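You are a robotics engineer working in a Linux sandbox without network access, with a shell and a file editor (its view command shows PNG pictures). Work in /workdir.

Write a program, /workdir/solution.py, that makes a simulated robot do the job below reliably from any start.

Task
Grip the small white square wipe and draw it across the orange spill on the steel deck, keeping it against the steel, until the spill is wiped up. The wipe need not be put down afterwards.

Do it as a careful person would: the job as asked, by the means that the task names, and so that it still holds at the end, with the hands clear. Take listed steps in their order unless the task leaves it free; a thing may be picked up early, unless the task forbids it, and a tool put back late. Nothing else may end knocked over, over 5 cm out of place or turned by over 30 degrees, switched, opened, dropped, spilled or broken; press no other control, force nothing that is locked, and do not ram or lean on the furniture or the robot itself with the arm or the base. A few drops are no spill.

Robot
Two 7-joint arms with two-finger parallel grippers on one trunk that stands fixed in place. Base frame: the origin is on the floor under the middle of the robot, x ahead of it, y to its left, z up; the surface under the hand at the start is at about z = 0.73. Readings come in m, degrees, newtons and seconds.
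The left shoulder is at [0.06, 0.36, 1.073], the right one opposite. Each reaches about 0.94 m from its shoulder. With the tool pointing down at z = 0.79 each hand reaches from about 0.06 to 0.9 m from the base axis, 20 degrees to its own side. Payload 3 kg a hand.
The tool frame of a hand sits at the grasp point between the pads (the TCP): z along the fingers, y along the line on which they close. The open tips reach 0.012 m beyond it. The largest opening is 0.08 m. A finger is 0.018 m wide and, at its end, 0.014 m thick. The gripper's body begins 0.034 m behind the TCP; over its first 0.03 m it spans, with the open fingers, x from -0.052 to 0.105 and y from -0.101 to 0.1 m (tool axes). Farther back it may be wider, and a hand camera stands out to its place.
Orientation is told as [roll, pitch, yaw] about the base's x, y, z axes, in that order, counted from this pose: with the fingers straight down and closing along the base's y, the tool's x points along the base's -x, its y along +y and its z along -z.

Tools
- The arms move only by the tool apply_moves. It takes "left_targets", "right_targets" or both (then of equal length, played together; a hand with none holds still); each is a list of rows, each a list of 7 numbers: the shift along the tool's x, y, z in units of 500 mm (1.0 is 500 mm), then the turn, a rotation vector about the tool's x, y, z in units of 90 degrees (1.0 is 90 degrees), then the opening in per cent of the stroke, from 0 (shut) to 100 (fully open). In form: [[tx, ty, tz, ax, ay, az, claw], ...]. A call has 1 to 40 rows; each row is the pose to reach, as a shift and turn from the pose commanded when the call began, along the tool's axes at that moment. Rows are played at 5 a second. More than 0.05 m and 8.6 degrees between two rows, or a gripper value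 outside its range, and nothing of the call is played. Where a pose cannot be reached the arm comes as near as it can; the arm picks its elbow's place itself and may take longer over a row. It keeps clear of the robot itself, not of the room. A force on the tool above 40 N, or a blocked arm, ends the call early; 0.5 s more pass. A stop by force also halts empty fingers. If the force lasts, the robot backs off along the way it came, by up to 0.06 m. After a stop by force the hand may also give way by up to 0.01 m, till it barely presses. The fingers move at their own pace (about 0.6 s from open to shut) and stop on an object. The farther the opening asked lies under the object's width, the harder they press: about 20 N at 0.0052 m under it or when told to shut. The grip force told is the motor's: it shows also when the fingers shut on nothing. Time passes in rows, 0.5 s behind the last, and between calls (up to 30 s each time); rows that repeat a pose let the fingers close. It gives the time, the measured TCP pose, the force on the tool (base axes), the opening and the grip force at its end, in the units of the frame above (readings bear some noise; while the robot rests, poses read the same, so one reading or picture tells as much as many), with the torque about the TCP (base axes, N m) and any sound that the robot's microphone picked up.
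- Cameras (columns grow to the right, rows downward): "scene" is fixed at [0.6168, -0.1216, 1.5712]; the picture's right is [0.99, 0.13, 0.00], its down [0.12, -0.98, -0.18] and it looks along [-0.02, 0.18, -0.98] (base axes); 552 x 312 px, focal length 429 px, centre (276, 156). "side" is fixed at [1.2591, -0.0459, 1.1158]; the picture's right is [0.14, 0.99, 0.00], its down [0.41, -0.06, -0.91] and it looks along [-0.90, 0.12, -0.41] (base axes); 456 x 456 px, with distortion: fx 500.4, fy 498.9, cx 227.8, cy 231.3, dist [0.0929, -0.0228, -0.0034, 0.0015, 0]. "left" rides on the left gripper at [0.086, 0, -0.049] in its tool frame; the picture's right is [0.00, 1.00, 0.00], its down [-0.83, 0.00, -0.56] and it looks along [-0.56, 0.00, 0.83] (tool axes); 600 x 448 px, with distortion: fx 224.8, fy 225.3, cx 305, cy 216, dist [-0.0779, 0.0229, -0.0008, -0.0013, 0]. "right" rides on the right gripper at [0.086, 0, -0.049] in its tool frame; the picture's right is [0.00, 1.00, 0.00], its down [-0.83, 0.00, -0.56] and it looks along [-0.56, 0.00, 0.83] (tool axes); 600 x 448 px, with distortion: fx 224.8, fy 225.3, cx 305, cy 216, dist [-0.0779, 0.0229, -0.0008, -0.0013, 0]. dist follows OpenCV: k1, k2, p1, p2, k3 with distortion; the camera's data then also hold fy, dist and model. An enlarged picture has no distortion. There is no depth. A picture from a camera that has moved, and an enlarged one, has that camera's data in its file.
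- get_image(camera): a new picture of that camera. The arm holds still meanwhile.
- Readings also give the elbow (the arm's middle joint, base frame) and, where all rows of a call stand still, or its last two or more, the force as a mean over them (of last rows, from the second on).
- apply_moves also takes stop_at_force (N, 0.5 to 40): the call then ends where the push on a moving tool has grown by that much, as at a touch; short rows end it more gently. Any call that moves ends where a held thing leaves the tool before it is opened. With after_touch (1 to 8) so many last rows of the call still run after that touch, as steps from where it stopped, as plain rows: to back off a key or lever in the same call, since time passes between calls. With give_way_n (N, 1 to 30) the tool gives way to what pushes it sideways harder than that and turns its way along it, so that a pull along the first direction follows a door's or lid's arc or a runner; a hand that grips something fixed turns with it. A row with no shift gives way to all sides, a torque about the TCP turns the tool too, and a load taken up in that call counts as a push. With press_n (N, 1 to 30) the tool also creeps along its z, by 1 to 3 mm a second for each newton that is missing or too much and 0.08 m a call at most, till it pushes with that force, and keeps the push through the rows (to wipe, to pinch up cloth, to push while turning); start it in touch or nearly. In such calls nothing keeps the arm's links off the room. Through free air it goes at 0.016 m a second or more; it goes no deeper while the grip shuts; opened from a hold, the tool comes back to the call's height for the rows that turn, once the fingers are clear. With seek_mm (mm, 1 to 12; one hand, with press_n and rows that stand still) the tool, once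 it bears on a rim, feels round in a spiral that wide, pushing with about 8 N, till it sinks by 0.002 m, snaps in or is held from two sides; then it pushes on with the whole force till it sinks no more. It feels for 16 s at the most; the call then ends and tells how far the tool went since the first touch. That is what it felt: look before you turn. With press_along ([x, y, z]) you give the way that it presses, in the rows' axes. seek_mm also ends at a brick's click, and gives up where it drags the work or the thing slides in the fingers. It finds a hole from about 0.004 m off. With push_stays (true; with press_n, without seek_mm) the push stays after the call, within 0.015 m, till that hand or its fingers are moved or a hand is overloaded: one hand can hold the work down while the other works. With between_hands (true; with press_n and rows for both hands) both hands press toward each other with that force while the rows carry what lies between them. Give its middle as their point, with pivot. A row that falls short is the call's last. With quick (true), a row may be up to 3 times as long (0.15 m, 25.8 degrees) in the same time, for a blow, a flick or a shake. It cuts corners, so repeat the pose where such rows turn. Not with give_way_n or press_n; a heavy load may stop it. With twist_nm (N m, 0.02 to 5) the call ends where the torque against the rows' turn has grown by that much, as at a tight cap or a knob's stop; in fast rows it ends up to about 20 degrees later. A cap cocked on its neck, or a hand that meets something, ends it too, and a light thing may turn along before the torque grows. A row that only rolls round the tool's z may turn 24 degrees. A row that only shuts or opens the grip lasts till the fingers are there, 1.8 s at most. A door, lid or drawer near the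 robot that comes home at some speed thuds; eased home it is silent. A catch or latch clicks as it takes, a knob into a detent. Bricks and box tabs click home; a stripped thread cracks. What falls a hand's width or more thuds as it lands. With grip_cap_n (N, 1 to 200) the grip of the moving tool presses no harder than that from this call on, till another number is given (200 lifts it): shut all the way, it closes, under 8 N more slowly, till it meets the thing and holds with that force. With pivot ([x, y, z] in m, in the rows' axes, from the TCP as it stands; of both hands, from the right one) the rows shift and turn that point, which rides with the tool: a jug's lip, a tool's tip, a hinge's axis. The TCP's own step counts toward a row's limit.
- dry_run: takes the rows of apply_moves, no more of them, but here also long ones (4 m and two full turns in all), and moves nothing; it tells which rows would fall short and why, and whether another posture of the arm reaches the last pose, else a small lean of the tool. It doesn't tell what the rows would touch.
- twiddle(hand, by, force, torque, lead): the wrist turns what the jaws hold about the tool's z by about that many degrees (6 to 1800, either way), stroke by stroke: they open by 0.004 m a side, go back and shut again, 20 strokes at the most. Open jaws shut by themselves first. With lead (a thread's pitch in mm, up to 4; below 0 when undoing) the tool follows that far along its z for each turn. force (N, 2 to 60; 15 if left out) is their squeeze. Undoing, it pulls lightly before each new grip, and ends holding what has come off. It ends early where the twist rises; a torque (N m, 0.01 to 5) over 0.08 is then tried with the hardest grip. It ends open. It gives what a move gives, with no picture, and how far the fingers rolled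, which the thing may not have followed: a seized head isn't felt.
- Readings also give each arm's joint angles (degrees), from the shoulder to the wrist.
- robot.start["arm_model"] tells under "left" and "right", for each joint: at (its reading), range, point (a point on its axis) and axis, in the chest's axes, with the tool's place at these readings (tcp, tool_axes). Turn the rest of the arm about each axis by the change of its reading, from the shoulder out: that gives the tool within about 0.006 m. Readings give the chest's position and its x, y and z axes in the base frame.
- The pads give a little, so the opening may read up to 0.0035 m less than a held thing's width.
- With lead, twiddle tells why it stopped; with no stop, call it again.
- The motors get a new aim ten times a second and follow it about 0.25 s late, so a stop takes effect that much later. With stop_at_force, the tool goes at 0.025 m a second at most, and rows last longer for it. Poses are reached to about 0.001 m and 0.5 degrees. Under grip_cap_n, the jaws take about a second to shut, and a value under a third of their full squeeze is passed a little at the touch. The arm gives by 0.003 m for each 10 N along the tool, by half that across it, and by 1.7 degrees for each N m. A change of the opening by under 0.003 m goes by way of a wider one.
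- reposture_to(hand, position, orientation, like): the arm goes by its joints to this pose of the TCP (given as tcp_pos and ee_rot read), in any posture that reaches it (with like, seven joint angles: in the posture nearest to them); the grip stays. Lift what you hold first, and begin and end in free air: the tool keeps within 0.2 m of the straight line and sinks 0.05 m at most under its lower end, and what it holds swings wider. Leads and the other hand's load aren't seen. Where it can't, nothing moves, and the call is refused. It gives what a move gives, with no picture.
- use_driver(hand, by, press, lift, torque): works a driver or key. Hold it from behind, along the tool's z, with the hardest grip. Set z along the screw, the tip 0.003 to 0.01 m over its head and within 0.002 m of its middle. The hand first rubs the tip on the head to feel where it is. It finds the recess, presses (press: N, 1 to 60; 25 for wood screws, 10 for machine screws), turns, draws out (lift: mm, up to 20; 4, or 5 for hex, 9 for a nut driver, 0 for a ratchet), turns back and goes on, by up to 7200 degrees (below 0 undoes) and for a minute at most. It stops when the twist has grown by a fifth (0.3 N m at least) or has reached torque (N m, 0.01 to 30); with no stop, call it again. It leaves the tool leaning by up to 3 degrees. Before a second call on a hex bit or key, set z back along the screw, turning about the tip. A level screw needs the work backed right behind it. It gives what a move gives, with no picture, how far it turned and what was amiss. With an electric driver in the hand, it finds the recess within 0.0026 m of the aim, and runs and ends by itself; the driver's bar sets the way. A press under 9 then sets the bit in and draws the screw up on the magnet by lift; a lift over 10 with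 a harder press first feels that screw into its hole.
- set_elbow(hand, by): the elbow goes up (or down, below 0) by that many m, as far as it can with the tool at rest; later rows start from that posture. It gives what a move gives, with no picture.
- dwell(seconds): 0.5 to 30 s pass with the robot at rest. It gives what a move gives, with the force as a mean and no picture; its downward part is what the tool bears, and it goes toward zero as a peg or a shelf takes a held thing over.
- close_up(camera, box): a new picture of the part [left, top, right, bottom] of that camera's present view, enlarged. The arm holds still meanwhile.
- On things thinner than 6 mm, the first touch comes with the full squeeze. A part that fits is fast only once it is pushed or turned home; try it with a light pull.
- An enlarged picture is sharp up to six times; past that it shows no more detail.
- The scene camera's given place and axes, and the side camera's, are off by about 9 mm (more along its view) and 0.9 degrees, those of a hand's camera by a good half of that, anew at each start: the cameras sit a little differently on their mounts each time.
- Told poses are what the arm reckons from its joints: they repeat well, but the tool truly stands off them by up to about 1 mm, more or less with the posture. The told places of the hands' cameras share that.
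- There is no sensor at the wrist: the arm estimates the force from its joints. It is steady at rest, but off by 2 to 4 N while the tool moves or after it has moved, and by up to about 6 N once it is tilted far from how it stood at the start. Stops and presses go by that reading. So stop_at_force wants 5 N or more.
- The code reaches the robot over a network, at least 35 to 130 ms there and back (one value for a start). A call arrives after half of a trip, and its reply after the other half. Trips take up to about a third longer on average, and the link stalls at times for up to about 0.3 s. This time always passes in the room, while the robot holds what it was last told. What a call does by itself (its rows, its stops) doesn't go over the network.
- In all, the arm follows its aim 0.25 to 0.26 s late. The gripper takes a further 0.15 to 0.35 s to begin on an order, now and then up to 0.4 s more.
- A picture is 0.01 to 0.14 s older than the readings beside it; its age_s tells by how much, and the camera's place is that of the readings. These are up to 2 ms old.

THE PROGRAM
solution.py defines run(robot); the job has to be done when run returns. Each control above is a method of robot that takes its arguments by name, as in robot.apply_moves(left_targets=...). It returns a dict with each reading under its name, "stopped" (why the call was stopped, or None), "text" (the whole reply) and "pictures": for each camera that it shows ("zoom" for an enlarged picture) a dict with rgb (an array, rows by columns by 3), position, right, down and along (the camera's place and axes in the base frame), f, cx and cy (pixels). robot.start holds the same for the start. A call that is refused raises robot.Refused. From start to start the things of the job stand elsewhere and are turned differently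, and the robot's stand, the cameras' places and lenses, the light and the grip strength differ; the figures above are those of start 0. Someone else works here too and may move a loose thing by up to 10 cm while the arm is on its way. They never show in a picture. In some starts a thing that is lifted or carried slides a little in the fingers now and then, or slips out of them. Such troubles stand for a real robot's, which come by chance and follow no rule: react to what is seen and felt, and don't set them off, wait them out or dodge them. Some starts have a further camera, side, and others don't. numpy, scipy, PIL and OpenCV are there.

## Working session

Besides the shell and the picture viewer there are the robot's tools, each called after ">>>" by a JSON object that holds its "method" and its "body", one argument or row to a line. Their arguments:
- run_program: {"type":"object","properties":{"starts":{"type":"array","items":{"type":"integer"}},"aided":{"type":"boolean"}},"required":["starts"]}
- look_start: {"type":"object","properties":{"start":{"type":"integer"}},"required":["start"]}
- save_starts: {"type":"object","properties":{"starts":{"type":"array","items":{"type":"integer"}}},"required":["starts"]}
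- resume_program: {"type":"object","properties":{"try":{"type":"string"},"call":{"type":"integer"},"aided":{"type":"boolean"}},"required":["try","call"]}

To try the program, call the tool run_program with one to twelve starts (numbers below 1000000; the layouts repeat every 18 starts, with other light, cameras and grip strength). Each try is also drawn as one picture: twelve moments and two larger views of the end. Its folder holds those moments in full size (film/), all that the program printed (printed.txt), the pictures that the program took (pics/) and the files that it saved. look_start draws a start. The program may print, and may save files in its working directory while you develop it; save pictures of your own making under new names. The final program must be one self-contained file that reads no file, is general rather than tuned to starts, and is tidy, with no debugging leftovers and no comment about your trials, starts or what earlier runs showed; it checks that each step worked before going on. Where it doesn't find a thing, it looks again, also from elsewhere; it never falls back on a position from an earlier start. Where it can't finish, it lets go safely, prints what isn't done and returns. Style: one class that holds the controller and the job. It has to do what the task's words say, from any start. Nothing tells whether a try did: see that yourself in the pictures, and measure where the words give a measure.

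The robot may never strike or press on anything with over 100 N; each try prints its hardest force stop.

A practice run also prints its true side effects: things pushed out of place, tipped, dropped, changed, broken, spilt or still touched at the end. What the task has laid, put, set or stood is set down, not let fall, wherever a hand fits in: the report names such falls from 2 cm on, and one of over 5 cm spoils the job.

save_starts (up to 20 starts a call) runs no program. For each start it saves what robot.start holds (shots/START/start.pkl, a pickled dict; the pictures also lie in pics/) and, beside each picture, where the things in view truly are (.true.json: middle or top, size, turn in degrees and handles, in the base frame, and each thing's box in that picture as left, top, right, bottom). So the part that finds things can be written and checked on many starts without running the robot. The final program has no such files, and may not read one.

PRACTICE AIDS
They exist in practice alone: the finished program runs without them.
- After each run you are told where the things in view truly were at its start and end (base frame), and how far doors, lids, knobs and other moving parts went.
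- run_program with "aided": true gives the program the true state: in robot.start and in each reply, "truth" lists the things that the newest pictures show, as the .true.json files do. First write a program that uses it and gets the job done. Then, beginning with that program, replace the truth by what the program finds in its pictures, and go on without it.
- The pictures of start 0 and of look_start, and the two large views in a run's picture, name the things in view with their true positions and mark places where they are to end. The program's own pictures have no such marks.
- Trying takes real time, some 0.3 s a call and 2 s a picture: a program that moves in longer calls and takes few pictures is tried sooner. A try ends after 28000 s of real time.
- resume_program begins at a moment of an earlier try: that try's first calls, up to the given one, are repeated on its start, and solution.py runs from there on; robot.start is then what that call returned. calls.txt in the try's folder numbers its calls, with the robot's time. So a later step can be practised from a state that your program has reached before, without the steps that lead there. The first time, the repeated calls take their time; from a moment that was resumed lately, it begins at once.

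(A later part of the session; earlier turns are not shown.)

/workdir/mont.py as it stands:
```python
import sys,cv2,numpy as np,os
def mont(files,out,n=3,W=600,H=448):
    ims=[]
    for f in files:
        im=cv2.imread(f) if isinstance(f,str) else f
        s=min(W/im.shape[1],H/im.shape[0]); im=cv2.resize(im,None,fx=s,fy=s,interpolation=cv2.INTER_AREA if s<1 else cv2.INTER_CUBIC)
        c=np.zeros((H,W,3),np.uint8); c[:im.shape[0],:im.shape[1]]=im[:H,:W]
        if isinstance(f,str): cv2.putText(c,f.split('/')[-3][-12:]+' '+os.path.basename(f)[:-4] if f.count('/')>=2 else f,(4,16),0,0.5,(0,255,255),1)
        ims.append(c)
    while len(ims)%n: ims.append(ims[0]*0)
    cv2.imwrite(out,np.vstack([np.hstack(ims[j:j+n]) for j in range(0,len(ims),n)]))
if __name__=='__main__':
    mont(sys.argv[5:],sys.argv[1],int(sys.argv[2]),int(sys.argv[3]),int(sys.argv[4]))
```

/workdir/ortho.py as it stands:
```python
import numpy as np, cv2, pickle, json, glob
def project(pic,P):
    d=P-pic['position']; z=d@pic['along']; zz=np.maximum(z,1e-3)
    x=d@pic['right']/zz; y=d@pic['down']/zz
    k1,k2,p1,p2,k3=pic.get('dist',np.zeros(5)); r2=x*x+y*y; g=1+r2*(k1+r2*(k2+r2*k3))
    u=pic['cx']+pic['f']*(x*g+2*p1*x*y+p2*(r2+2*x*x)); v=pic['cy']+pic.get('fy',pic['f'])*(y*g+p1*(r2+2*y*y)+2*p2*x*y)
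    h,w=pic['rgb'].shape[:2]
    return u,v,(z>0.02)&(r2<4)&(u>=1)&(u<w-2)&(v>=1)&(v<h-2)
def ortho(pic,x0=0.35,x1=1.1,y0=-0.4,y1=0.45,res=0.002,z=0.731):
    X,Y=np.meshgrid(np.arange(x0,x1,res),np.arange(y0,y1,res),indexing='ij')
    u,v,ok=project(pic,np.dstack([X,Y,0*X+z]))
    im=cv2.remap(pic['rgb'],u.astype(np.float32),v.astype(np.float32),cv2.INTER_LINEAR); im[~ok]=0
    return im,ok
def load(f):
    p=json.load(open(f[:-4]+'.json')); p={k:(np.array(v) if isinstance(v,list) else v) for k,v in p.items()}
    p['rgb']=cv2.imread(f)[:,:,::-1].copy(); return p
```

```bash
cd /workdir && cat main.py && cat dbg.py && cat check.py && ls runs
```

```text
"""Pinch up the white wipe and draw it over the orange spill until the steel deck is clean."""
from types import SimpleNamespace

import cv2
import numpy as np
from scipy import ndimage
from scipy.spatial.transform import Rotation


class SpillWiper:
    """Arm control, vision and the wiping job. Lengths are in m, angles in degrees, forces in N."""

    SIDES = {"left": 1.0, "right": -1.0}
    TOOL_DOWN = np.diag([-1.0, 1.0, -1.0])
    UP = np.array([0.0, 0.0, 1.0])
    DECK_Z = 0.73
    TOUCH_Z = DECK_Z + 0.014            # TCP height with the fingertips on the cloth
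    CARRY_Z = TOUCH_Z + 0.045
    TRAVEL_Z = DECK_Z + 0.25
    HOVER = 0.13                        # distance above the grip from which the wipe is looked at
    MAX_ROWS = 40
    PINCH_OPENING = 65                  # per cent of the stroke
    HELD_WIDTH = 0.0007                 # fingers that shut further than this are empty
    TOUCH_FORCE = 6
    WIPE_FORCE = 8
    LANE = 0.016                        # spacing of the strokes, under a fingertip's width
    CELL = 0.002                        # cell size of the top views
    WIPE_SIDES = (0.134, 0.148, 0.162)
    SQUARE_SCORE = 0.42                 # least score of a square that counts as the wipe
    WORK_AREA = np.array([0.65, 0.0])   # middle of what both hands reach

    def __init__(self, robot):
        self.robot = robot
        self.state = dict(robot.start)
        self.claw = {hand: 100.0 for hand in self.SIDES}
        self.arms = {hand: self.measure_arm(hand) for hand in self.SIDES}
        self.hand = None                # the working hand
        self.spill = None               # centre, radius
        self.wipe = None                # centre, side (None once it is crumpled), yaw

    # ------------------------------------------------------------------ arm control

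    def measure_arm(self, hand):
        """Shoulder place, shoulder-to-wrist reach and the wrist's place in the tool frame."""
        model = self.robot.start["arm_model"][hand]
        shoulder, elbow, wrist = (np.array(model["point"][i]) for i in (1, 3, 5))
        return SimpleNamespace(
            shoulder=self.state["chest position"] + shoulder @ np.array(self.state["chest axes"]),
            reach=np.linalg.norm(elbow - shoulder) + np.linalg.norm(wrist - elbow),
            wrist=np.array(model["tool_axes"]) @ (wrist - model["tcp"]))

    def rotation(self, roll=0.0, pitch=0.0, yaw=0.0):
        return Rotation.from_euler("xyz", [roll, pitch, yaw], degrees=True).as_matrix() @ self.TOOL_DOWN

    def pose(self, hand=None):
        hand = hand or self.hand
        return np.array(self.state[hand + "_tcp_pos"]), self.rotation(*self.state[hand + "_ee_rot"])

    def holding(self):
        return self.claw[self.hand] == 0 and self.state[self.hand + "_width"] > self.HELD_WIDTH

    def move(self, points, rotation=None, claw=None, step=0.03, hand=None, **options):
        """Take the TCP through the points, turning on the way to the first. False if it was stopped."""
        hand = hand or self.hand
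        if claw is not None:
            self.claw[hand] = float(claw)
        here, start = self.pose(hand)
        turn = np.zeros(3) if rotation is None else Rotation.from_matrix(start.T @ rotation).as_rotvec()
        poses = []
        for index, point in enumerate(points):
            turn_rows = np.degrees(np.linalg.norm(turn)) / 6 if index == 0 else 0
            count = int(np.ceil(max(np.linalg.norm(point - here) / step, turn_rows, 1)))
            for share in np.arange(1, count + 1) / count:
                turned = Rotation.from_rotvec(turn * (share if index == 0 else 1)).as_matrix()
                poses.append((here + share * (point - here), start @ turned))
            here = point
        for first in range(0, len(poses), self.MAX_ROWS):
            here, axes = self.pose(hand)
            rows = []
            for point, turned in poses[first:first + self.MAX_ROWS]:
                shift = axes.T @ (point - here) / 0.5
                if "press_n" in options:
                    shift[2] = 0.0      # the press sets the height
                spin = Rotation.from_matrix(axes.T @ turned).as_rotvec(degrees=True) / 90
                rows.append([*shift.tolist(), *spin.tolist(), self.claw[hand]])
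            self.state.update(self.robot.apply_moves(**{hand + "_targets": rows}, **options))
            if self.state["stopped"]:
                return False
        return True

    def go(self, points, rotation=None, claw=None, hand=None):
        """A move of an empty hand through free air, which has to arrive."""
        self.move(points, rotation, claw, hand=hand)
        if np.linalg.norm(self.pose(hand)[0] - points[-1]) > 0.02:
            raise RuntimeError("the %s hand did not get where it was sent" % (hand or self.hand))

    def raised(self, height, hand=None):
        """The place over the hand that is at least this high."""
        here = self.pose(hand)[0]
        return np.append(here[:2], max(here[2], height))

    def park(self, hand):
        """Put a hand in front of its own shoulder, out of the other's way and of the cameras' view."""
        rest = np.append(self.arms[hand].shoulder[:2] + [0.4, 0.05 * self.SIDES[hand]], self.TRAVEL_Z + 0.02)
        self.go([self.raised(self.TOUCH_Z + self.HOVER, hand)], hand=hand)
        here = self.pose(hand)[0]
        back = np.array([min(here[0], rest[0] + 0.15), here[1], max(here[2], self.TRAVEL_Z)])
        self.go([back, rest], self.rotation(), hand=hand)

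    def use_hand(self, hand):
        if hand != self.hand:
            self.park("left" if hand == "right" else "right")
            self.hand = hand

    def touch_down(self, place):
        """Lower the fingers on to a place till they bear on it. False if the deck is not felt there."""
        goal = np.append(place, self.TOUCH_Z - 0.012)
        for _ in range(3):
            stopped = not self.move([goal], step=0.003, stop_at_force=self.TOUCH_FORCE)
            if not stopped:
                return False
            if self.pose()[0][2] < self.TOUCH_Z + 0.012:
                return True
        return False

    # ------------------------------------------------------------------ pictures

    def picture(self, camera):
        return self.prepared(camera, self.robot.get_image(camera=camera)["pictures"][camera])

    def close_up(self, camera, centre, radius):
        """An enlarged picture of a round patch of the deck from a fixed camera, or None."""
        whole = self.robot.start["pictures"][camera]
        ring = np.radians(np.arange(0, 360, 30))
        rim = np.c_[centre + radius * np.c_[np.cos(ring), np.sin(ring)], np.full(len(ring), self.DECK_Z)]
        u, v, _ = self.project(whole, rim)
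        height, width = whole["rgb"].shape[:2]
        box = [max(u.min(), 0), max(v.min(), 0), min(u.max(), width), min(v.max(), height)]
        if box[2] - box[0] < 20 or box[3] - box[1] < 20:
            return None
        reply = self.robot.close_up(camera=camera, box=[int(edge) for edge in box])
        return self.prepared(camera, reply["pictures"]["zoom"])

    def prepared(self, camera, picture):
        """The picture with a mask of the pixels that the robot does not hide."""
        clear = np.ones(picture["rgb"].shape[:2], np.uint8)
        for hand, arm in self.arms.items():
            tcp, axes = self.pose(hand)
            if hand == camera:
                tips = tcp + np.array([[0.012, y, 0.014] for y in (-0.04, 0.0, 0.04)]) @ axes.T
                clear[int(self.project(picture, tips)[1].min()) - 8:] = 0
                continue
            wrist, elbow = tcp + axes @ arm.wrist, np.array(self.state[hand + "_elbow"])
            tool = tcp + np.array([[0, 0, -0.2], [0, 0, -0.11], [0, -0.07, -0.07], [0, 0.07, -0.07],
                                   [0.09, 0, -0.06], [0, -0.04, -0.01], [0, 0.04, -0.01]]) @ axes.T
            links = [(arm.shoulder, elbow, 0.12), (elbow, wrist, 0.1), (wrist, tool[0], 0.08),
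                     (tool[0], tool[1], 0.06), (tool[2], tool[3], 0.05), (tool[1], tool[4], 0.035),
                     (tool[5], tool[6], 0.03)]
            for one, other, radius in links:
                balls = np.linspace(one, other, 10)
                for u, v, depth in zip(*self.project(picture, balls)):
                    if depth > radius:
                        cv2.circle(clear, (int(u), int(v)), int(picture["f"] * radius / depth), 0, -1)
        return dict(picture, clear=clear, camera=camera)

    @staticmethod
    def project(picture, points):
        """Pixel column, row and depth of points; the depth is 0 for those far outside the view."""
        rays = points - picture["position"]
        depth = rays @ picture["along"]
        x = np.clip(rays @ picture["right"] / np.maximum(depth, 1e-3), -3, 3)
        y = np.clip(rays @ picture["down"] / np.maximum(depth, 1e-3), -3, 3)
        k1, k2, p1, p2, k3 = picture.get("dist", np.zeros(5))
        r2 = x * x + y * y
        gain = 1 + r2 * (k1 + r2 * (k2 + r2 * k3))
        u = picture["cx"] + picture["f"] * (x * gain + 2 * p1 * x * y + p2 * (r2 + 2 * x * x))
        v = picture["cy"] + picture.get("fy", picture["f"]) * (y * gain + p1 * (r2 + 2 * y * y) + 2 * p2 * x * y)
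        return u, v, np.where((depth > 0) & (r2 < 3), depth, 0.0)

    def top_view(self, picture, centre, half, above=0.001):
        """A square of the deck as seen from straight above: colours, what is seen, each cell's place."""
        steps = np.arange(-round(half / self.CELL), round(half / self.CELL) + 1) * self.CELL
        places = np.dstack(np.meshgrid(centre[0] + steps, centre[1] + steps))
        u, v, depth = self.project(picture, np.dstack([places, np.full(places.shape[:2], self.DECK_Z + above)]))
        u, v = u.astype(np.float32), v.astype(np.float32)
        pixels_per_cell = picture["f"] * self.CELL / np.linalg.norm(picture["position"] - [*centre, self.DECK_Z])
        rgb = cv2.GaussianBlur(picture["rgb"].astype(np.float32), (0, 0), max(0.5, 0.4 * pixels_per_cell))
        seen = cv2.remap(picture["clear"], u, v, cv2.INTER_NEAREST).astype(bool) & (depth > 0)
        return SimpleNamespace(rgb=cv2.remap(rgb, u, v, cv2.INTER_LINEAR, borderMode=cv2.BORDER_REPLICATE),
                               seen=ndimage.binary_erosion(seen, iterations=2), places=places)

    @staticmethod
    def background(values, cells, unit):
        """Median over a wide window, of values that lie within 127 units of zero."""
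        coded = np.clip(np.round(values / unit) + 128, 0, 255).astype(np.uint8)
        return (cv2.medianBlur(coded, cells).astype(np.float32) - 128) * unit

    def sharp_slopes(self, view):
        """Brightness gradients without the soft ones that reflections in the steel make."""
        grey = cv2.GaussianBlur(np.log(view.rgb.mean(axis=2) + 30), (0, 0), 0.8)
        slopes = [np.gradient(grey, axis=axis) for axis in (1, 0)]
        return [(slope - self.background(slope, 11, 0.002)) * view.seen for slope in slopes]

    @staticmethod
    def tints(view):
        """Log ratios of red to blue and of red to green, with the camera's colour cast taken out."""
        logs = np.log(view.rgb + 8)
        grey = view.seen & (view.rgb.max(axis=2) < 225)
        ratios = [logs[..., 0] - logs[..., 2], logs[..., 0] - logs[..., 1]]
        return [ratio - (np.median(ratio[grey]) if grey.any() else 0) for ratio in ratios]

    # ------------------------------------------------------------------ finding things

    def orange_patches(self, picture):
        view = self.top_view(picture, self.WORK_AREA, 0.5)
        warm, red = self.tints(view)
        orange = view.seen & (warm > 0.22) & (red > 0.22 * warm) & (red < 0.68 * warm)
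        orange = ndimage.binary_fill_holes(ndimage.binary_closing(orange, iterations=2))
        labels, count = ndimage.label(ndimage.binary_opening(orange, iterations=2))
        patches = []
        for label in range(1, count + 1):
            places = view.places[labels == label]
            if 3e-4 < len(places) * self.CELL ** 2 < 0.03:
                centre = places.mean(axis=0)
                patches.append(SimpleNamespace(
                    centre=centre, radius=np.linalg.norm(places - centre, axis=1).max(), cells=len(places),
                    strength=warm[labels == label].mean(), weight=self.trust(picture, centre), source=id(picture)))
        return patches

    def trust(self, picture, place):
        """Inverse variance of a place on the deck, from the uncertainty of the camera's mount."""
        ray = picture["position"] - [*place, self.DECK_Z]
        error = (0.009 + 0.016 * np.linalg.norm(ray)) * np.linalg.norm(ray) / ray[2]
        return (error * (0.6 if picture["camera"] in self.SIDES else 1.0)) ** -2

    def find_spill(self, pictures):
        """The orange patch that lies at the same place on the deck in at least two pictures."""
        patches = [patch for picture in pictures for patch in self.orange_patches(picture)]
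        best, best_score = None, 0.0
        for patch in patches:
            group = [other for other in patches if np.linalg.norm(other.centre - patch.centre) < 0.045]
            score = sum(other.strength * min(other.cells, 1000) for other in group)
            if len({other.source for other in group}) >= 2 and score > best_score:
                best, best_score = group, score
        if best is None:
            return None
        whole = [patch for patch in best if patch.cells > 0.75 * max(other.cells for other in best)]
        centre = np.average([patch.centre for patch in whole], axis=0, weights=[patch.weight for patch in whole])
        return SimpleNamespace(centre=centre, radius=np.median([patch.radius for patch in whole]))

    def find_square(self, picture, centre, half, sides=WIPE_SIDES, least_seen=0.7):
        """The best fitting plain, pale square with a sharp outline; its score runs up to 1."""
        view = self.top_view(picture, centre, half + 0.12)
        gx, gy = self.sharp_slopes(view)
        size = len(gx)
        grey = view.rgb.mean(axis=2)
        if not view.seen.any():
            return None
        flawed = (np.hypot(gx, gy) > 0.025) | (grey < 0.8 * np.median(grey[view.seen])) | (self.tints(view)[0] > 0.3)
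        best = None
        for yaw in np.arange(-45, 45, 4.0):
            cos, sin = np.cos(np.radians(yaw)), np.sin(np.radians(yaw))
            warp = cv2.getRotationMatrix2D(((size - 1) / 2, (size - 1) / 2), yaw, 1.0)
            along, across = np.abs(cos * gx + sin * gy), np.abs(cos * gy - sin * gx)
            edge_x, edge_y, seen, flaws = (
                cv2.warpAffine(layer.astype(np.float32), warp, (size, size))
                for layer in (along - 1.5 * across, across - 1.5 * along, view.seen, flawed & view.seen))
            edge_x = cv2.dilate(np.clip(edge_x / (np.abs(edge_x) + 0.02), 0, 1), np.ones((1, 5), np.uint8))
            edge_y = cv2.dilate(np.clip(edge_y / (np.abs(edge_y) + 0.02), 0, 1), np.ones((5, 1), np.uint8))
< truncated lines 271-325 >
... self.SQUARE_SCORE]
        return max(squares, key=lambda square: square.score, default=None)

    # ------------------------------------------------------------------ looking

    def view_from(self, place, height):
        """A picture of the empty working hand's camera, with the hand upright over a place."""
        goal = np.append(place, height)
        here = self.pose()[0]
        if np.linalg.norm(here[:2] - place) < 0.12:
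            path = [self.raised(self.TOUCH_Z + self.HOVER), goal]
        else:
            over = self.raised(height if here[2] < self.TOUCH_Z + self.HOVER + 0.01 else self.TRAVEL_Z)
            path = [over, np.append(place, over[2]), goal]
        self.go(path[:1])
        self.go(path[1:], self.rotation())
        return self.picture(self.hand)

    def look_around(self):
        """Fresh pictures of the work area, from one viewpoint after another."""
        side = self.SIDES[self.hand]
        for offset in ((-0.05, 0.05), (-0.13, -0.03), (-0.01, -0.03), (-0.1, 0.2)):
            place = self.WORK_AREA + [offset[0], side * offset[1]]
            yield [self.view_from(place, self.TRAVEL_Z + 0.02), self.picture("scene")]

    def spill_views(self):
        """Close pictures of the spill's place, between which the lamps' glare shifts."""
        for offset in ((-0.06, 0.0), (-0.02, 0.06), (-0.02, -0.06), (-0.1, 0.0)):
            yield self.view_from(self.spill.centre + offset, self.DECK_Z + 0.22)

    def locate_spill(self, pictures):
        """Find the spill, then measure it from close by."""
        self.spill = self.find_spill(pictures)
        if self.spill is None:
            for fresh in self.look_around():
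                pictures = pictures + fresh
                self.spill = self.find_spill(pictures)
                if self.spill:
                    break
            else:
                raise RuntimeError("no orange spill was found")
        for picture in self.spill_views():
            patches = [patch for patch in self.orange_patches(picture)
                       if np.linalg.norm(patch.centre - self.spill.centre) < 0.05]
            if patches and self.find_residue(picture, self.spill.radius + 0.025)[1].mean() > 0.8:
                self.spill = max(patches, key=lambda patch: patch.cells)
                return

    def sight_wipe(self, pictures, half):
        """The wipe within a distance of where it was last known, flat or crumpled, or None."""
        wipe = self.find_flat_wipe(pictures, self.wipe.centre, half)
        if wipe is None:
            wipe = self.find_heap(pictures[0], self.wipe.centre, min(half, 0.16))
        return wipe

    def search_wipe(self):
        for pictures in self.look_around():
            wipe = self.sight_wipe(pictures, 0.3) if self.wipe else self.find_flat_wipe(pictures, self.WORK_AREA, 0.4)
            if wipe:
                return wipe
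        raise RuntimeError("the wipe was not found")

    def inspect(self):
        """The places near the spill that are still orange."""
        radius = self.spill.radius + 0.06
        residue, covered = [], False
        for picture in self.spill_views():
            places, usable = self.find_residue(picture, radius)
            residue.append(places)
            covered = covered | usable
            if covered.mean() > 0.97:
                break
        if covered.mean() < 0.8:
            raise RuntimeError("the wiped place could not be seen well enough to check it")
        return np.vstack(residue)

    # ------------------------------------------------------------------ the job

    def plan_grip(self, hand):
        """The pinch nearest to the wipe's middle and to upright that a hand reaches: TCP, rotation."""
        arm = self.arms[hand]
        outward = self.wipe.centre - arm.shoulder[:2]
        outward /= np.linalg.norm(outward)
        inset = 0.055 if self.wipe.side else 0.02
        for share in np.linspace(0, 1, 9):
            place = np.append(self.wipe.centre - share * inset * outward, self.TOUCH_Z)
            rotation = self.rotation(pitch=-15 * share, yaw=np.degrees(np.arctan2(outward[1], outward[0])))
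            if np.linalg.norm(place + rotation @ arm.wrist - arm.shoulder) < arm.reach - 0.022:
                return place, rotation
        return None

    def nearest_hand(self, place):
        return min(self.SIDES, key=lambda hand: np.linalg.norm(self.arms[hand].shoulder[:2] - place))

    def hover(self):
        """Bring an open hand that reaches the wipe over it."""
        if self.plan_grip(self.hand) is None:
            self.use_hand(self.nearest_hand(self.wipe.centre))
            if self.plan_grip(self.hand) is None:
                raise RuntimeError("the wipe lies out of reach")
        place, rotation = self.plan_grip(self.hand)
        goal = place - self.HOVER * rotation[:, 2]
        over = self.raised(goal[2])
        path = [goal]
        if over[2] > goal[2] + 0.02:
            path.insert(0, np.append(goal[:2] + 0.3 * (over - goal)[:2], over[2]))
        self.go([over], claw=self.PINCH_OPENING)
        self.go(path, rotation)

    def pinch(self, place):
        """Press the open fingers on the cloth, shut them and lift a little. True if it is held."""
        if not self.touch_down(place[:2]):
            return False
        self.move([self.pose()[0]] * 3, press_n=self.TOUCH_FORCE)
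        for _ in range(3):
            self.move([self.pose()[0]] * 3, claw=0, press_n=self.TOUCH_FORCE)
            if self.state[self.hand + "_gripper_force"] > 10:
                break
        return self.carry([self.raised(self.CARRY_Z)])

    def fetch_wipe(self):
        """Look at the wipe from above and again from close by, and pinch it up."""
        doubted = False
        for _ in range(10):
            if self.wipe is None:
                self.wipe = self.search_wipe()
            self.hover()
            aimed = self.wipe.centre
            self.wipe = self.sight_wipe([self.picture(self.hand)], 0.15) or self.search_wipe()
            grip = self.plan_grip(self.hand)
            if grip is None or np.linalg.norm(self.wipe.centre - aimed) > 0.035:
                doubted = False
                continue
            place, rotation = grip
            self.go([place - 0.08 * rotation[:, 2], place - 0.035 * rotation[:, 2]], rotation)
            if self.wipe.side and not doubted:
                close = self.find_flat_wipe([self.picture(self.hand)], self.wipe.centre, 0.05, least_seen=0.4)
                if close is None or np.linalg.norm(close.centre - self.wipe.centre) > 0.02:
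                    doubted = True
                    continue
            if self.pinch(place):
                return
            self.let_go()
        raise RuntimeError("the wipe could not be gripped")

    def carry(self, points, rotation=None, **options):
        """Move with the wipe. False if it has left the fingers."""
        arrived = self.move(points, rotation, step=0.014, **options)
        if not self.holding():
            self.wipe = SimpleNamespace(centre=self.pose()[0][:2], side=None)
            return False
        if not arrived:
            raise RuntimeError("the hand was stopped on its way: %s" % self.state["stopped"])
        return True

    def set_on_deck(self, place):
        """Carry the wipe low over the deck to a place and bring it down there. False if it was lost."""
        here = self.raised(self.CARRY_Z)
        outward = place - self.arms[self.hand].shoulder[:2]
        upright = self.rotation(yaw=0.5 * np.degrees(np.arctan2(outward[1], outward[0])))
        if not (self.carry([here]) and self.carry([np.append(place, here[2]), np.append(place, self.TOUCH_Z + 0.02)],
                                                  upright)):
            return False
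        touched = self.touch_down(place)
        self.wipe = SimpleNamespace(centre=self.pose()[0][:2], side=None)
        if self.holding() and not touched:
            raise RuntimeError("the deck was not felt under the wipe")
        return self.holding()

    def strokes(self, centre, radius, angle):
        """The ends of close parallel strokes over a round patch, from the end nearest to the hand."""
        along = np.array([np.cos(np.radians(angle)), np.sin(np.radians(angle))])
        across = np.array([-along[1], along[0]])
        towards = self.pose()[0][:2] - centre
        along, across = along * np.copysign(1, towards @ along), across * np.copysign(1, towards @ across)
        ends = []
        for lane, offset in enumerate(np.linspace(radius, -radius, int(np.ceil(2 * radius / self.LANE)) + 1)):
            reach = np.sqrt((radius + 0.012) ** 2 - offset ** 2) * (-1) ** lane
            ends += [centre + offset * across + reach * along, centre + offset * across - reach * along]
        return ends

    def scrub(self, centre, radius):
        """Draw the wipe across a patch, then over it in crossed passes. False if it was lost."""
        towards = self.pose()[0][:2] - centre
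        towards *= (radius + 0.012) / max(np.linalg.norm(towards), 1e-6)
        if not self.set_on_deck(centre + towards):
            return False
        for angle in (None, 0, 90, 0):
            ends = [centre - towards] if angle is None else self.strokes(centre, radius, angle)
            height = self.pose()[0][2]
            if not self.carry([np.append(end, height) for end in ends], press_n=self.WIPE_FORCE):
                return False
        return True

    def let_go(self):
        """Open the fingers and draw the hand up."""
        self.move([self.pose()[0] + 0.002 * self.UP] * 2, claw=self.PINCH_OPENING)
        self.move([self.raised(self.TOUCH_Z + self.HOVER)])

    def wipe_up(self):
        pictures = [self.prepared(camera, self.robot.start["pictures"][camera])
                    for camera in ("scene", "left", "right")]
        self.wipe = self.find_flat_wipe(pictures, self.WORK_AREA, 0.4)
        self.use_hand(self.nearest_hand(self.wipe.centre) if self.wipe else "left")
        self.locate_spill(pictures)
        centre, radius = self.spill.centre, self.spill.radius + 0.008
        for _ in range(8):
            self.fetch_wipe()
            scrubbed = self.scrub(centre, radius)
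            if scrubbed:
                self.set_on_deck(self.spill.centre + [0.0, 0.23 * self.SIDES[self.hand]])
            self.let_go()
            if scrubbed:
                residue = self.inspect()
                if len(residue) * self.CELL ** 2 < 3e-5:
                    return
        raise RuntimeError("some of the spill is still there")

    def run(self):
        try:
            self.wipe_up()
            print("The spill is wiped up.")
        except (RuntimeError, self.robot.Refused) as trouble:
            print("The spill is not wiped up for certain: %s." % trouble)
            if self.hand and self.holding():
                self.touch_down(self.pose()[0][:2])
                self.let_go()


def run(robot):
    SpillWiper(robot).run()


# ---- development logging
import functools, re
_LOG=open('log.txt','w',buffering=1)
def _fmt(v):
    if isinstance(v,SimpleNamespace): return '{'+' '.join(f'{k}={_fmt(x)}' for k,x in vars(v).items() if k not in('weight','source'))+'}'
    if isinstance(v,np.ndarray): return str(v.round(3).tolist()) if v.size<5 else f'arr{v.shape}'+(f'm{v.mean():.2f}' if v.dtype==bool else '')
    if isinstance(v,(list,tuple)): return '['+','.join(_fmt(x) for x in v[:3])+']'
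    if isinstance(v,dict): return v.get('camera','dict')
    if isinstance(v,(float,np.floating)): return f'{v:.3f}'
    return str(v)
def _wrap(name):
    f=getattr(SpillWiper,name)
    @functools.wraps(f)
    def g(self,*a,**k):
        r=f(self,*a,**k)
        if name=='move':
            h=k.get('hand') or self.hand; l=self.state
            print(' move',h[0],l['time_s'],l[h+'_tcp_pos'],l[h+'_ee_rot'],'F',l[h+'_force'],'w',l[h+'_width'],l[h+'_gripper_force'],[x for x in k if x in('press_n','stop_at_force')],re.sub('the force on the tool changed by as much.*','touch',l['stopped'] or '')[:200],file=_LOG)
        else: print(name,_fmt(r),file=_LOG)
        return r
    setattr(SpillWiper,name,g)
for _n in 'move find_spill find_square find_heap find_residue find_flat_wipe locate_spill sight_wipe search_wipe inspect pinch touch_down fetch_wipe scrub set_on_deck let_go use_hand'.split():
    if hasattr(SpillWiper,_n): _wrap(_n)
def run(robot):
    j=SpillWiper(robot); j.run()
    if j.spill is not None:
        print('FINAL spill',_fmt(j.spill),file=_LOG)
        j.park(j.hand); j.close_up('scene',j.spill.centre,0.12); robot.get_image(camera='scene')
# before/after top views of the spill's place for runs: hand picture before, after, tint map, scene zoom after
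import sys,re
from ortho import *
from mont import mont
ims=[]
def tint(im,ok):
    im=cv2.GaussianBlur(im.astype(np.float32),(0,0),2); a=np.log((im[...,0]+8)/(im[...,2]+8)); good=ok&(im.max(2)<225)
    a-=np.median(a[good]) if good.any() else 0
    c=cv2.applyColorMap(np.clip(128+a*1280,0,255).astype(np.uint8),cv2.COLORMAP_JET); c[~good]=0; return c
for d in sys.argv[1:]:
    try: log=open(d+'/log.txt').read()
    except FileNotFoundError: log=''
    fs=[f for f in sorted(glob.glob(d+'/pics/*.png')) if '000_' not in f]
    hs=[f for f in fs if 'left' in f or 'right' in f]
    if not hs: continue
    p0=load(hs[0]); m=re.search(r'FINAL spill {centre=(\[[^\]]*\])',log)
    c=np.array(eval(m.group(1))) if m else None
    if c is None:
        from main import SpillWiper; from types import SimpleNamespace as NS
        j=SpillWiper(NS(start=pickle.load(open('shots/0/start.pkl','rb')))); p0['clear']=np.ones(p0['rgb'].shape[:2],np.uint8); p0['camera']='left'
        guess=p0['position'][:2]+[0.146,0]; c=min(j.orange_patches(p0),key=lambda q:np.linalg.norm(q.centre-guess)).centre
    def top(f): return ortho(load(f),c[0]-.13,c[0]+.13,c[1]-.13,c[1]+.13,0.001)
    row=[]
    b,_=top(hs[0]); a,ok=top(hs[-1]); row=[b[:,:,::-1],a[:,:,::-1],tint(a,ok)]
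    zs=[f for f in fs if 'zoom' in f]
    if zs: z,ok=top(zs[-1]); row+=[tint(z,ok)]
    else: row+=[a*0]
    row=[r[::-1,::-1].copy() for r in row]; cv2.putText(row[0],d.split('/')[-1],(3,250),0,0.6,(0,255,255),2); ims+=row
    print(d,'| pinches',re.findall(r'^pinch (\w+)',log,re.M),'scrubs',re.findall(r'^scrub (\w+)',log,re.M),'inspect',re.findall(r'^inspect (.*)',log,re.M),'sights',len(re.findall(r'^sight_wipe',log,re.M)),'search',len(re.findall(r'^search_wipe',log,re.M)),'|',set(re.findall(r'\] (stopped(?!.*touch$).*)',log,re.M)) or '',open(d+'/printed.txt').read().strip()[-90:])
mont(ims,'view/m.png',8,190,190)
002_start12
003_start12
004_start0
004_start2
004_start3
004_start5
004_start7
004_start9
005_start0
005_start2
005_start5
005_start7
005_start9
007_start1
007_start24
007_start25
007_start26
007_start3
007_start4
008_start1006
008_start10098
008_start2016
008_start3035
008_start4046
008_start5053
008_start6062
008_start7071
008_start8080
008_start9089
```

```bash
cd /workdir && python3 check.py runs/008_*
```

```text
runs/008_start1006 | pinches ['True'] scrubs ['True'] inspect ['[]'] sights 1 search 0 |  The spill is wiped up.
runs/008_start10098 | pinches ['True'] scrubs ['True'] inspect ['[]'] sights 1 search 0 |  The spill is wiped up.
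runs/008_start2016 | pinches ['True'] scrubs ['True'] inspect ['[]'] sights 1 search 0 |  The spill is wiped up.
runs/008_start3035 | pinches ['True'] scrubs ['True'] inspect ['[]'] sights 1 search 0 |  The spill is wiped up.
runs/008_start4046 | pinches ['True'] scrubs ['True'] inspect ['[]'] sights 1 search 0 |  The spill is wiped up.
runs/008_start5053 | pinches ['True'] scrubs ['True'] inspect ['[]'] sights 1 search 0 |  The spill is wiped up.
runs/008_start6062 | pinches ['True'] scrubs ['True'] inspect ['[]'] sights 1 search 0 |  The spill is wiped up.
runs/008_start7071 | pinches ['True'] scrubs ['True'] inspect ['[]'] sights 1 search 0 |  The spill is wiped up.
runs/008_start8080 | pinches ['True'] scrubs ['True'] inspect ['[]'] sights 1 search 0 |  The spill is wiped up.
runs/008_start9089 | pinches ['True'] scrubs ['True'] inspect ['[]'] sights 1 search 0 |  The spill is wiped up.
```

View /workdir/view/m.png

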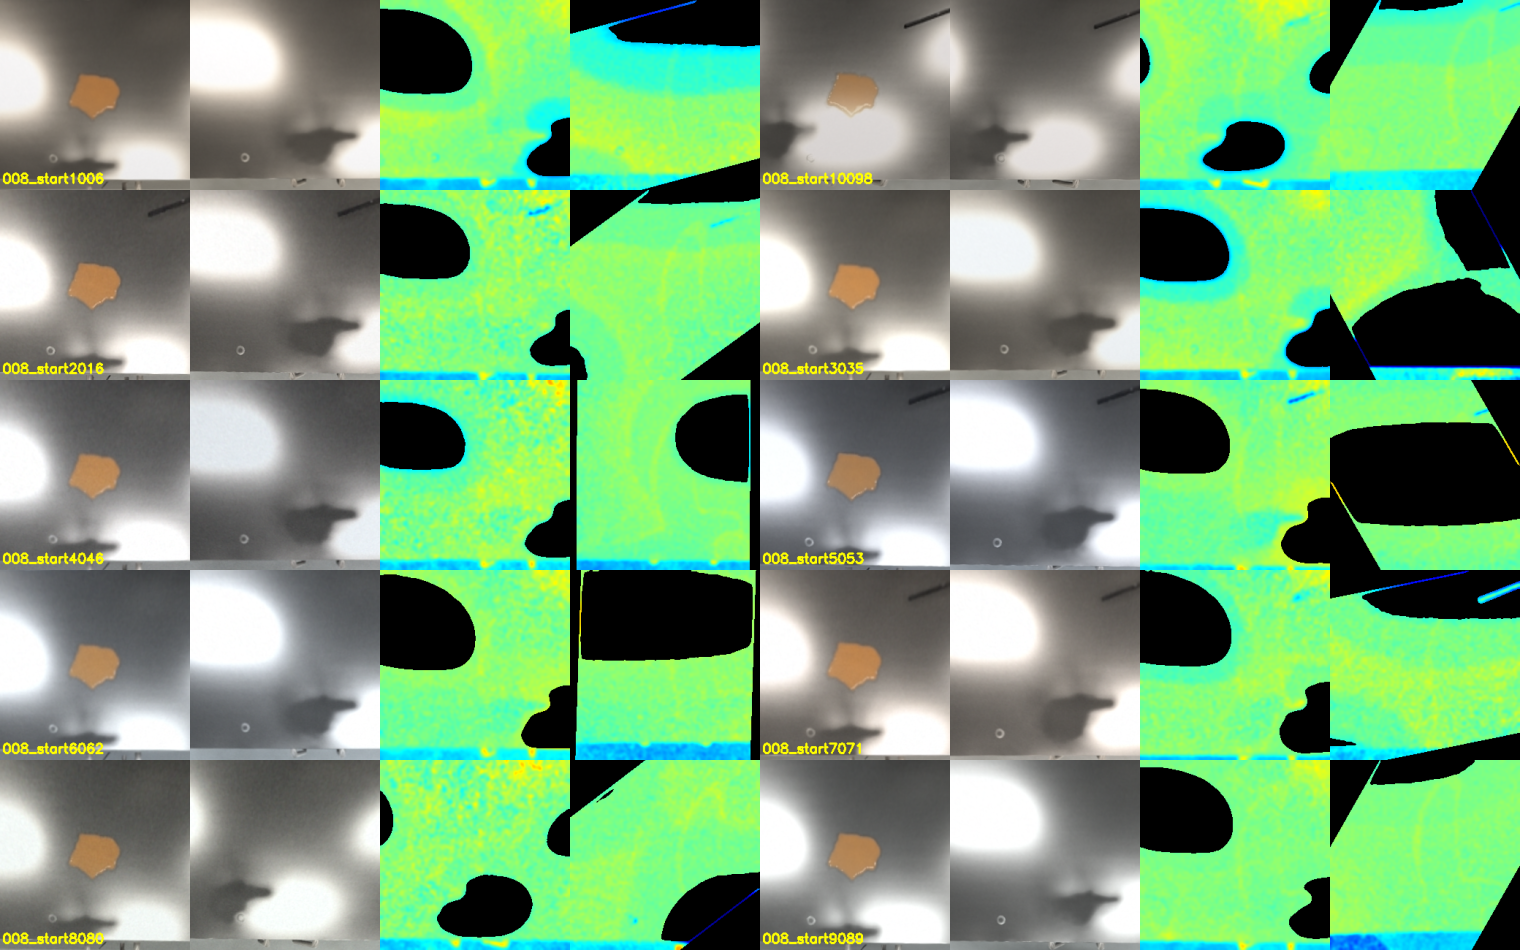

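```bash
cd /workdir && sed -n 262,335p main.py; cat runs/008_start9089/log.txt; ls runs/008_start9089
```

```text
            cos, sin = np.cos(np.radians(yaw)), np.sin(np.radians(yaw))
            warp = cv2.getRotationMatrix2D(((size - 1) / 2, (size - 1) / 2), yaw, 1.0)
            along, across = np.abs(cos * gx + sin * gy), np.abs(cos * gy - sin * gx)
            edge_x, edge_y, seen, flaws = (
                cv2.warpAffine(layer.astype(np.float32), warp, (size, size))
                for layer in (along - 1.5 * across, across - 1.5 * along, view.seen, flawed & view.seen))
            edge_x = cv2.dilate(np.clip(edge_x / (np.abs(edge_x) + 0.02), 0, 1), np.ones((1, 5), np.uint8))
            edge_y = cv2.dilate(np.clip(edge_y / (np.abs(edge_y) + 0.02), 0, 1), np.ones((5, 1), np.uint8))
            for side in sides:
                reach = round(side / 2 / self.CELL)
                edges, shares = [], []
                for edge, window, axis in ((edge_x, (1, 2 * reach - 5), 1), (edge_y, (2 * reach - 5, 1), 0)):
                    line, share = cv2.blur(edge * seen, window), cv2.blur(seen, window)
                    edges += [np.roll(line, shift, axis) for shift in (-reach, reach)]
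                    shares += [np.roll(share, shift, axis) for shift in (-reach, reach)]
                visible = sum(shares) / 4
                weakest = np.min([(edge + 0.1) / (share + 0.1) for edge, share in zip(edges, shares)], axis=0)
                inner = (2 * reach - 11, 2 * reach - 11)
                score = (0.7 * sum(edges) / 4 / (0.8 * visible + 0.2) + 0.3 * weakest
                         - 2 * cv2.blur(flaws, inner) / (cv2.blur(seen, inner) + 0.01))
                offsets = (np.arange(size) - (size - 1) / 2) * self.CELL
                score[(visible < least_seen) | (np.hypot(*np.meshgrid(offsets, offsets)) > half)] = -1
                row, column = np.unravel_index(np.argmax(score), score.shape)
                if best is None or score[row, column] > best.score:
                    x, y = offsets[column], offsets[row]
                    best = SimpleNamespace(centre=centre + np.array([cos * x - sin * y, sin * x + cos * y]),
                                           side=side, yaw=yaw, score=score[row, column])
        return best

    def find_heap(self, picture, centre, half):
        """The crumpled wipe: a compact, sharply outlined thing on the bare steel near a place."""
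        view = self.top_view(picture, centre, half + 0.1, above=0.008)
        edges = np.hypot(*self.sharp_slopes(view)) > 0.022
        disc = cv2.getStructuringElement(cv2.MORPH_ELLIPSE, (9, 9))
        solid = ndimage.binary_fill_holes(ndimage.binary_dilation(edges, disc))
        solid = ndimage.binary_opening(ndimage.binary_erosion(solid, disc), disc)
        depth = ndimage.distance_transform_edt(solid)
        labels, count = ndimage.label(solid)
        best = None
        for label in range(1, count + 1):
            blob = labels == label
            area = blob.sum() * self.CELL ** 2
            middle = np.average(view.places[blob], axis=0, weights=depth[blob] ** 2)
            distance = np.linalg.norm(middle - centre)
            score = min(area, 0.007) / 0.007 - 0.7 * distance / half
            if 0.0015 < area < 0.03 and distance < half and (best is None or score > best.score):
                best = SimpleNamespace(centre=middle, side=None, yaw=0.0, score=score, area=area)
        return best

    def find_residue(self, picture, radius):
        """Places around the spill that still have an orange tint, and the mask of those well seen."""
        view = self.top_view(picture, self.spill.centre, radius + 0.06)
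        usable = view.seen & (view.rgb.max(axis=2) < 225)
        usable = ndimage.binary_erosion(usable, iterations=3)
        warm = np.where(usable, self.tints(view)[0], 0).astype(np.float32)
        warm = cv2.GaussianBlur(warm, (0, 0), 1.5)
        tinted = usable & (warm - self.background(warm, 61, 0.003) > 0.04)
        inside = np.linalg.norm(view.places - self.spill.centre, axis=2) < radius
        return view.places[ndimage.binary_opening(tinted) & inside], usable[inside]

    def find_flat_wipe(self, pictures, centre, half, least_seen=0.7):
        squares = [self.find_square(picture, centre, half, least_seen=least_seen) for picture in pictures]
        squares = [square for square in squares if square and square.score > self.SQUARE_SCORE]
        return max(squares, key=lambda square: square.score, default=None)

    # ------------------------------------------------------------------ looking

    def view_from(self, place, height):
        """A picture of the empty working hand's camera, with the hand upright over a place."""
        goal = np.append(place, height)
        here = self.pose()[0]
        if np.linalg.norm(here[:2] - place) < 0.12:
            path = [self.raised(self.TOUCH_Z + self.HOVER), goal]
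        else:
find_square {centre=[0.737, 0.048] side=0.148 yaw=-1.000 score=0.731}
find_square {centre=[0.718, 0.027] side=0.148 yaw=-1.000 score=0.818}
find_square {centre=[0.719, 0.041] side=0.148 yaw=-1.000 score=0.626}
find_flat_wipe {centre=[0.718, 0.027] side=0.148 yaw=-1.000 score=0.818}
 move r 3.1 [0.5874, -0.192, 1.0051] [0.0, 0.0, 0.0] F [-0.3, 0.2, 0.5] w 0.08 0.1 [] 
 move r 5.7 [0.4599, -0.4099, 1.0] [0.1, 0.0, 0.0] F [1.3, 0.0, -0.8] w 0.08 0.2 [] 
use_hand None
find_spill {centre=[0.505, -0.038] radius=0.038}
 move l 6.7 [0.5824, 0.2144, 0.9796] [0.0, 0.0, 0.0] F [2.1, -1.1, -0.8] w 0.08 0.0 [] 
 move l 9.7 [0.4454, -0.0381, 0.9503] [0.0, 0.0, 0.0] F [0.2, -1.5, 0.4] w 0.08 0.1 [] 
find_residue [arr(1073, 2),arr(3077,)m0.96]
locate_spill None
 move l 11.0 [0.4454, -0.038, 0.9504] [0.0, 0.0, 0.0] F [0.8, -1.7, -1.9] w 0.052 0.1 [] 
 move l 13.8 [0.7186, 0.0263, 0.8742] [-0.2, 0.0, -26.8] F [3.0, -1.1, -1.0] w 0.052 0.0 [] 
find_square {centre=[0.717, 0.035] side=0.148 yaw=-5.000 score=0.777}
find_flat_wipe {centre=[0.717, 0.035] side=0.148 yaw=-5.000 score=0.777}
sight_wipe {centre=[0.717, 0.035] side=0.148 yaw=-5.000 score=0.777}
 move l 15.4 [0.7172, 0.0354, 0.7788] [-0.1, -0.1, -26.3] F [1.6, -2.6, -0.7] w 0.052 0.1 [] 
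find_square {centre=[0.717, 0.033] side=0.148 yaw=-5.000 score=0.682}
find_flat_wipe {centre=[0.717, 0.033] side=0.148 yaw=-5.000 score=0.682}
 move l 19.2 [0.7174, 0.0354, 0.744] [-0.1, -0.1, -26.3] F [0.6, -3.1, -1.2] w 0.052 0.0 ['stop_at_force'] stopped in row 15 (left hand): touch
touch_down True
 move l 20.4 [0.7183, 0.0349, 0.7439] [0.0, -0.3, -26.3] F [-1.4, -0.3, 7.4] w 0.052 0.1 ['press_n'] 
 move l 26.4 [0.7188, 0.0349, 0.7439] [0.0, -0.1, -26.3] F [0.1, -0.9, 6.9] w 0.0025 8.6 ['press_n'] 
 move l 27.6 [0.7185, 0.035, 0.7439] [0.0, -0.1, -26.3] F [0.7, -1.0, 7.4] w 0.0025 8.2 ['press_n'] 
 move l 28.8 [0.7183, 0.0352, 0.744] [0.0, -0.1, -26.3] F [1.9, -0.9, 5.2] w 0.0025 8.0 ['press_n'] 
 move l 30.1 [0.7173, 0.0354, 0.7845] [0.0, 0.2, -26.3] F [1.9, -2.4, -0.8] w 0.0025 8.3 [] 
pinch True
fetch_wipe None
 move l 30.9 [0.7171, 0.0358, 0.7888] [0.0, 0.2, -26.3] F [1.4, -0.2, -1.2] w 0.0025 8.9 [] 
 move l 34.5 [0.5592, -0.026, 0.7637] [0.3, -0.3, -19.1] F [0.9, -2.4, 0.8] w 0.0025 8.5 [] 
 move l 36.9 [0.5594, -0.0261, 0.7452] [0.3, -0.3, -19.2] F [2.0, -0.6, 0.4] w 0.0025 8.1 ['stop_at_force'] stopped in row 9 (left hand): touch
touch_down True
set_on_deck True
 move l 39.2 [0.4531, -0.067, 0.7447] [0.3, -0.6, -19.2] F [3.7, 1.1, 6.2] w 0.0025 8.2 ['press_n'] 
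 move l 54.0 [0.5374, 0.0003, 0.7447] [0.2, -0.2, -19.2] F [-2.8, -2.4, 7.7] w 0.0025 8.1 ['press_n'] 
 move l 68.6 [0.4577, -0.0799, 0.7449] [0.5, 0.3, -19.1] F [1.1, 0.6, 6.9] w 0.0025 8.6 ['press_n'] 
 move l 83.2 [0.5397, 0.0009, 0.7447] [0.3, 0.3, -19.3] F [-4.1, -1.6, 9.0] w 0.0025 8.8 ['press_n'] 
scrub True
 move l 84.5 [0.5405, 0.0024, 0.785] [0.4, 0.4, -19.2] F [2.0, -1.7, -1.2] w 0.0025 8.1 [] 
 move l 88.3 [0.504, 0.1831, 0.7646] [0.1, 0.2, -10.5] F [0.6, -0.8, 0.8] w 0.0024 8.2 [] 
 move l 90.6 [0.5047, 0.1835, 0.746] [0.1, 0.2, -10.5] F [3.8, -1.4, 1.3] w 0.0024 8.6 ['stop_at_force'] stopped in row 9 (left hand): touch
touch_down True
set_on_deck True
 move l 92.1 [0.5045, 0.1837, 0.7471] [0.0, 0.3, -10.6] F [1.5, -2.0, -1.1] w 0.0522 0.1 [] 
 move l 93.7 [0.5044, 0.1844, 0.8747] [0.0, 0.2, -10.6] F [1.0, -3.2, -0.3] w 0.0522 0.1 [] 
let_go None
 move l 94.8 [0.5043, 0.1838, 0.9492] [0.0, 0.3, -10.6] F [1.3, -3.2, -1.8] w 0.0522 0.1 [] 
 move l 97.2 [0.4446, -0.0466, 0.9498] [0.0, 0.1, 0.0] F [2.3, -1.5, 0.2] w 0.0522 0.1 [] 
find_residue [[],arr(7513,)m0.86]
 move l 98.1 [0.4449, -0.0462, 0.9499] [-0.1, 0.1, 0.0] F [1.4, -0.5, -0.1] w 0.0522 0.2 [] 
 move l 99.3 [0.4855, 0.0142, 0.951] [0.2, -0.1, 0.0] F [-0.3, -1.7, -1.4] w 0.0522 0.1 [] 
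find_residue [[],arr(7513,)m0.79]
 move l 100.3 [0.4854, 0.0143, 0.9798] [0.3, -0.2, 0.0] F [1.6, -0.8, -0.1] w 0.0522 0.0 [] 
 move l 102.3 [0.4855, -0.1065, 0.95] [-0.2, -0.2, 0.1] F [-0.5, -1.9, -1.4] w 0.0522 0.0 [] 
find_residue [[],arr(7513,)m0.76]
inspect []
FINAL spill {centre=[0.505, -0.046] radius=0.038 cells=806 strength=0.612}
 move l 103.2 [0.4856, -0.1063, 0.9502] [-0.2, -0.2, 0.1] F [-0.7, -1.4, -1.5] w 0.0522 0.0 [] 
 move l 107.7 [0.4603, 0.4101, 1.0003] [-0.1, 0.3, 0.0] F [0.4, -2.3, -2.6] w 0.0522 0.0 [] 
calls.txt
film
film.png
log.txt
pics
printed.txt
solution.py
```

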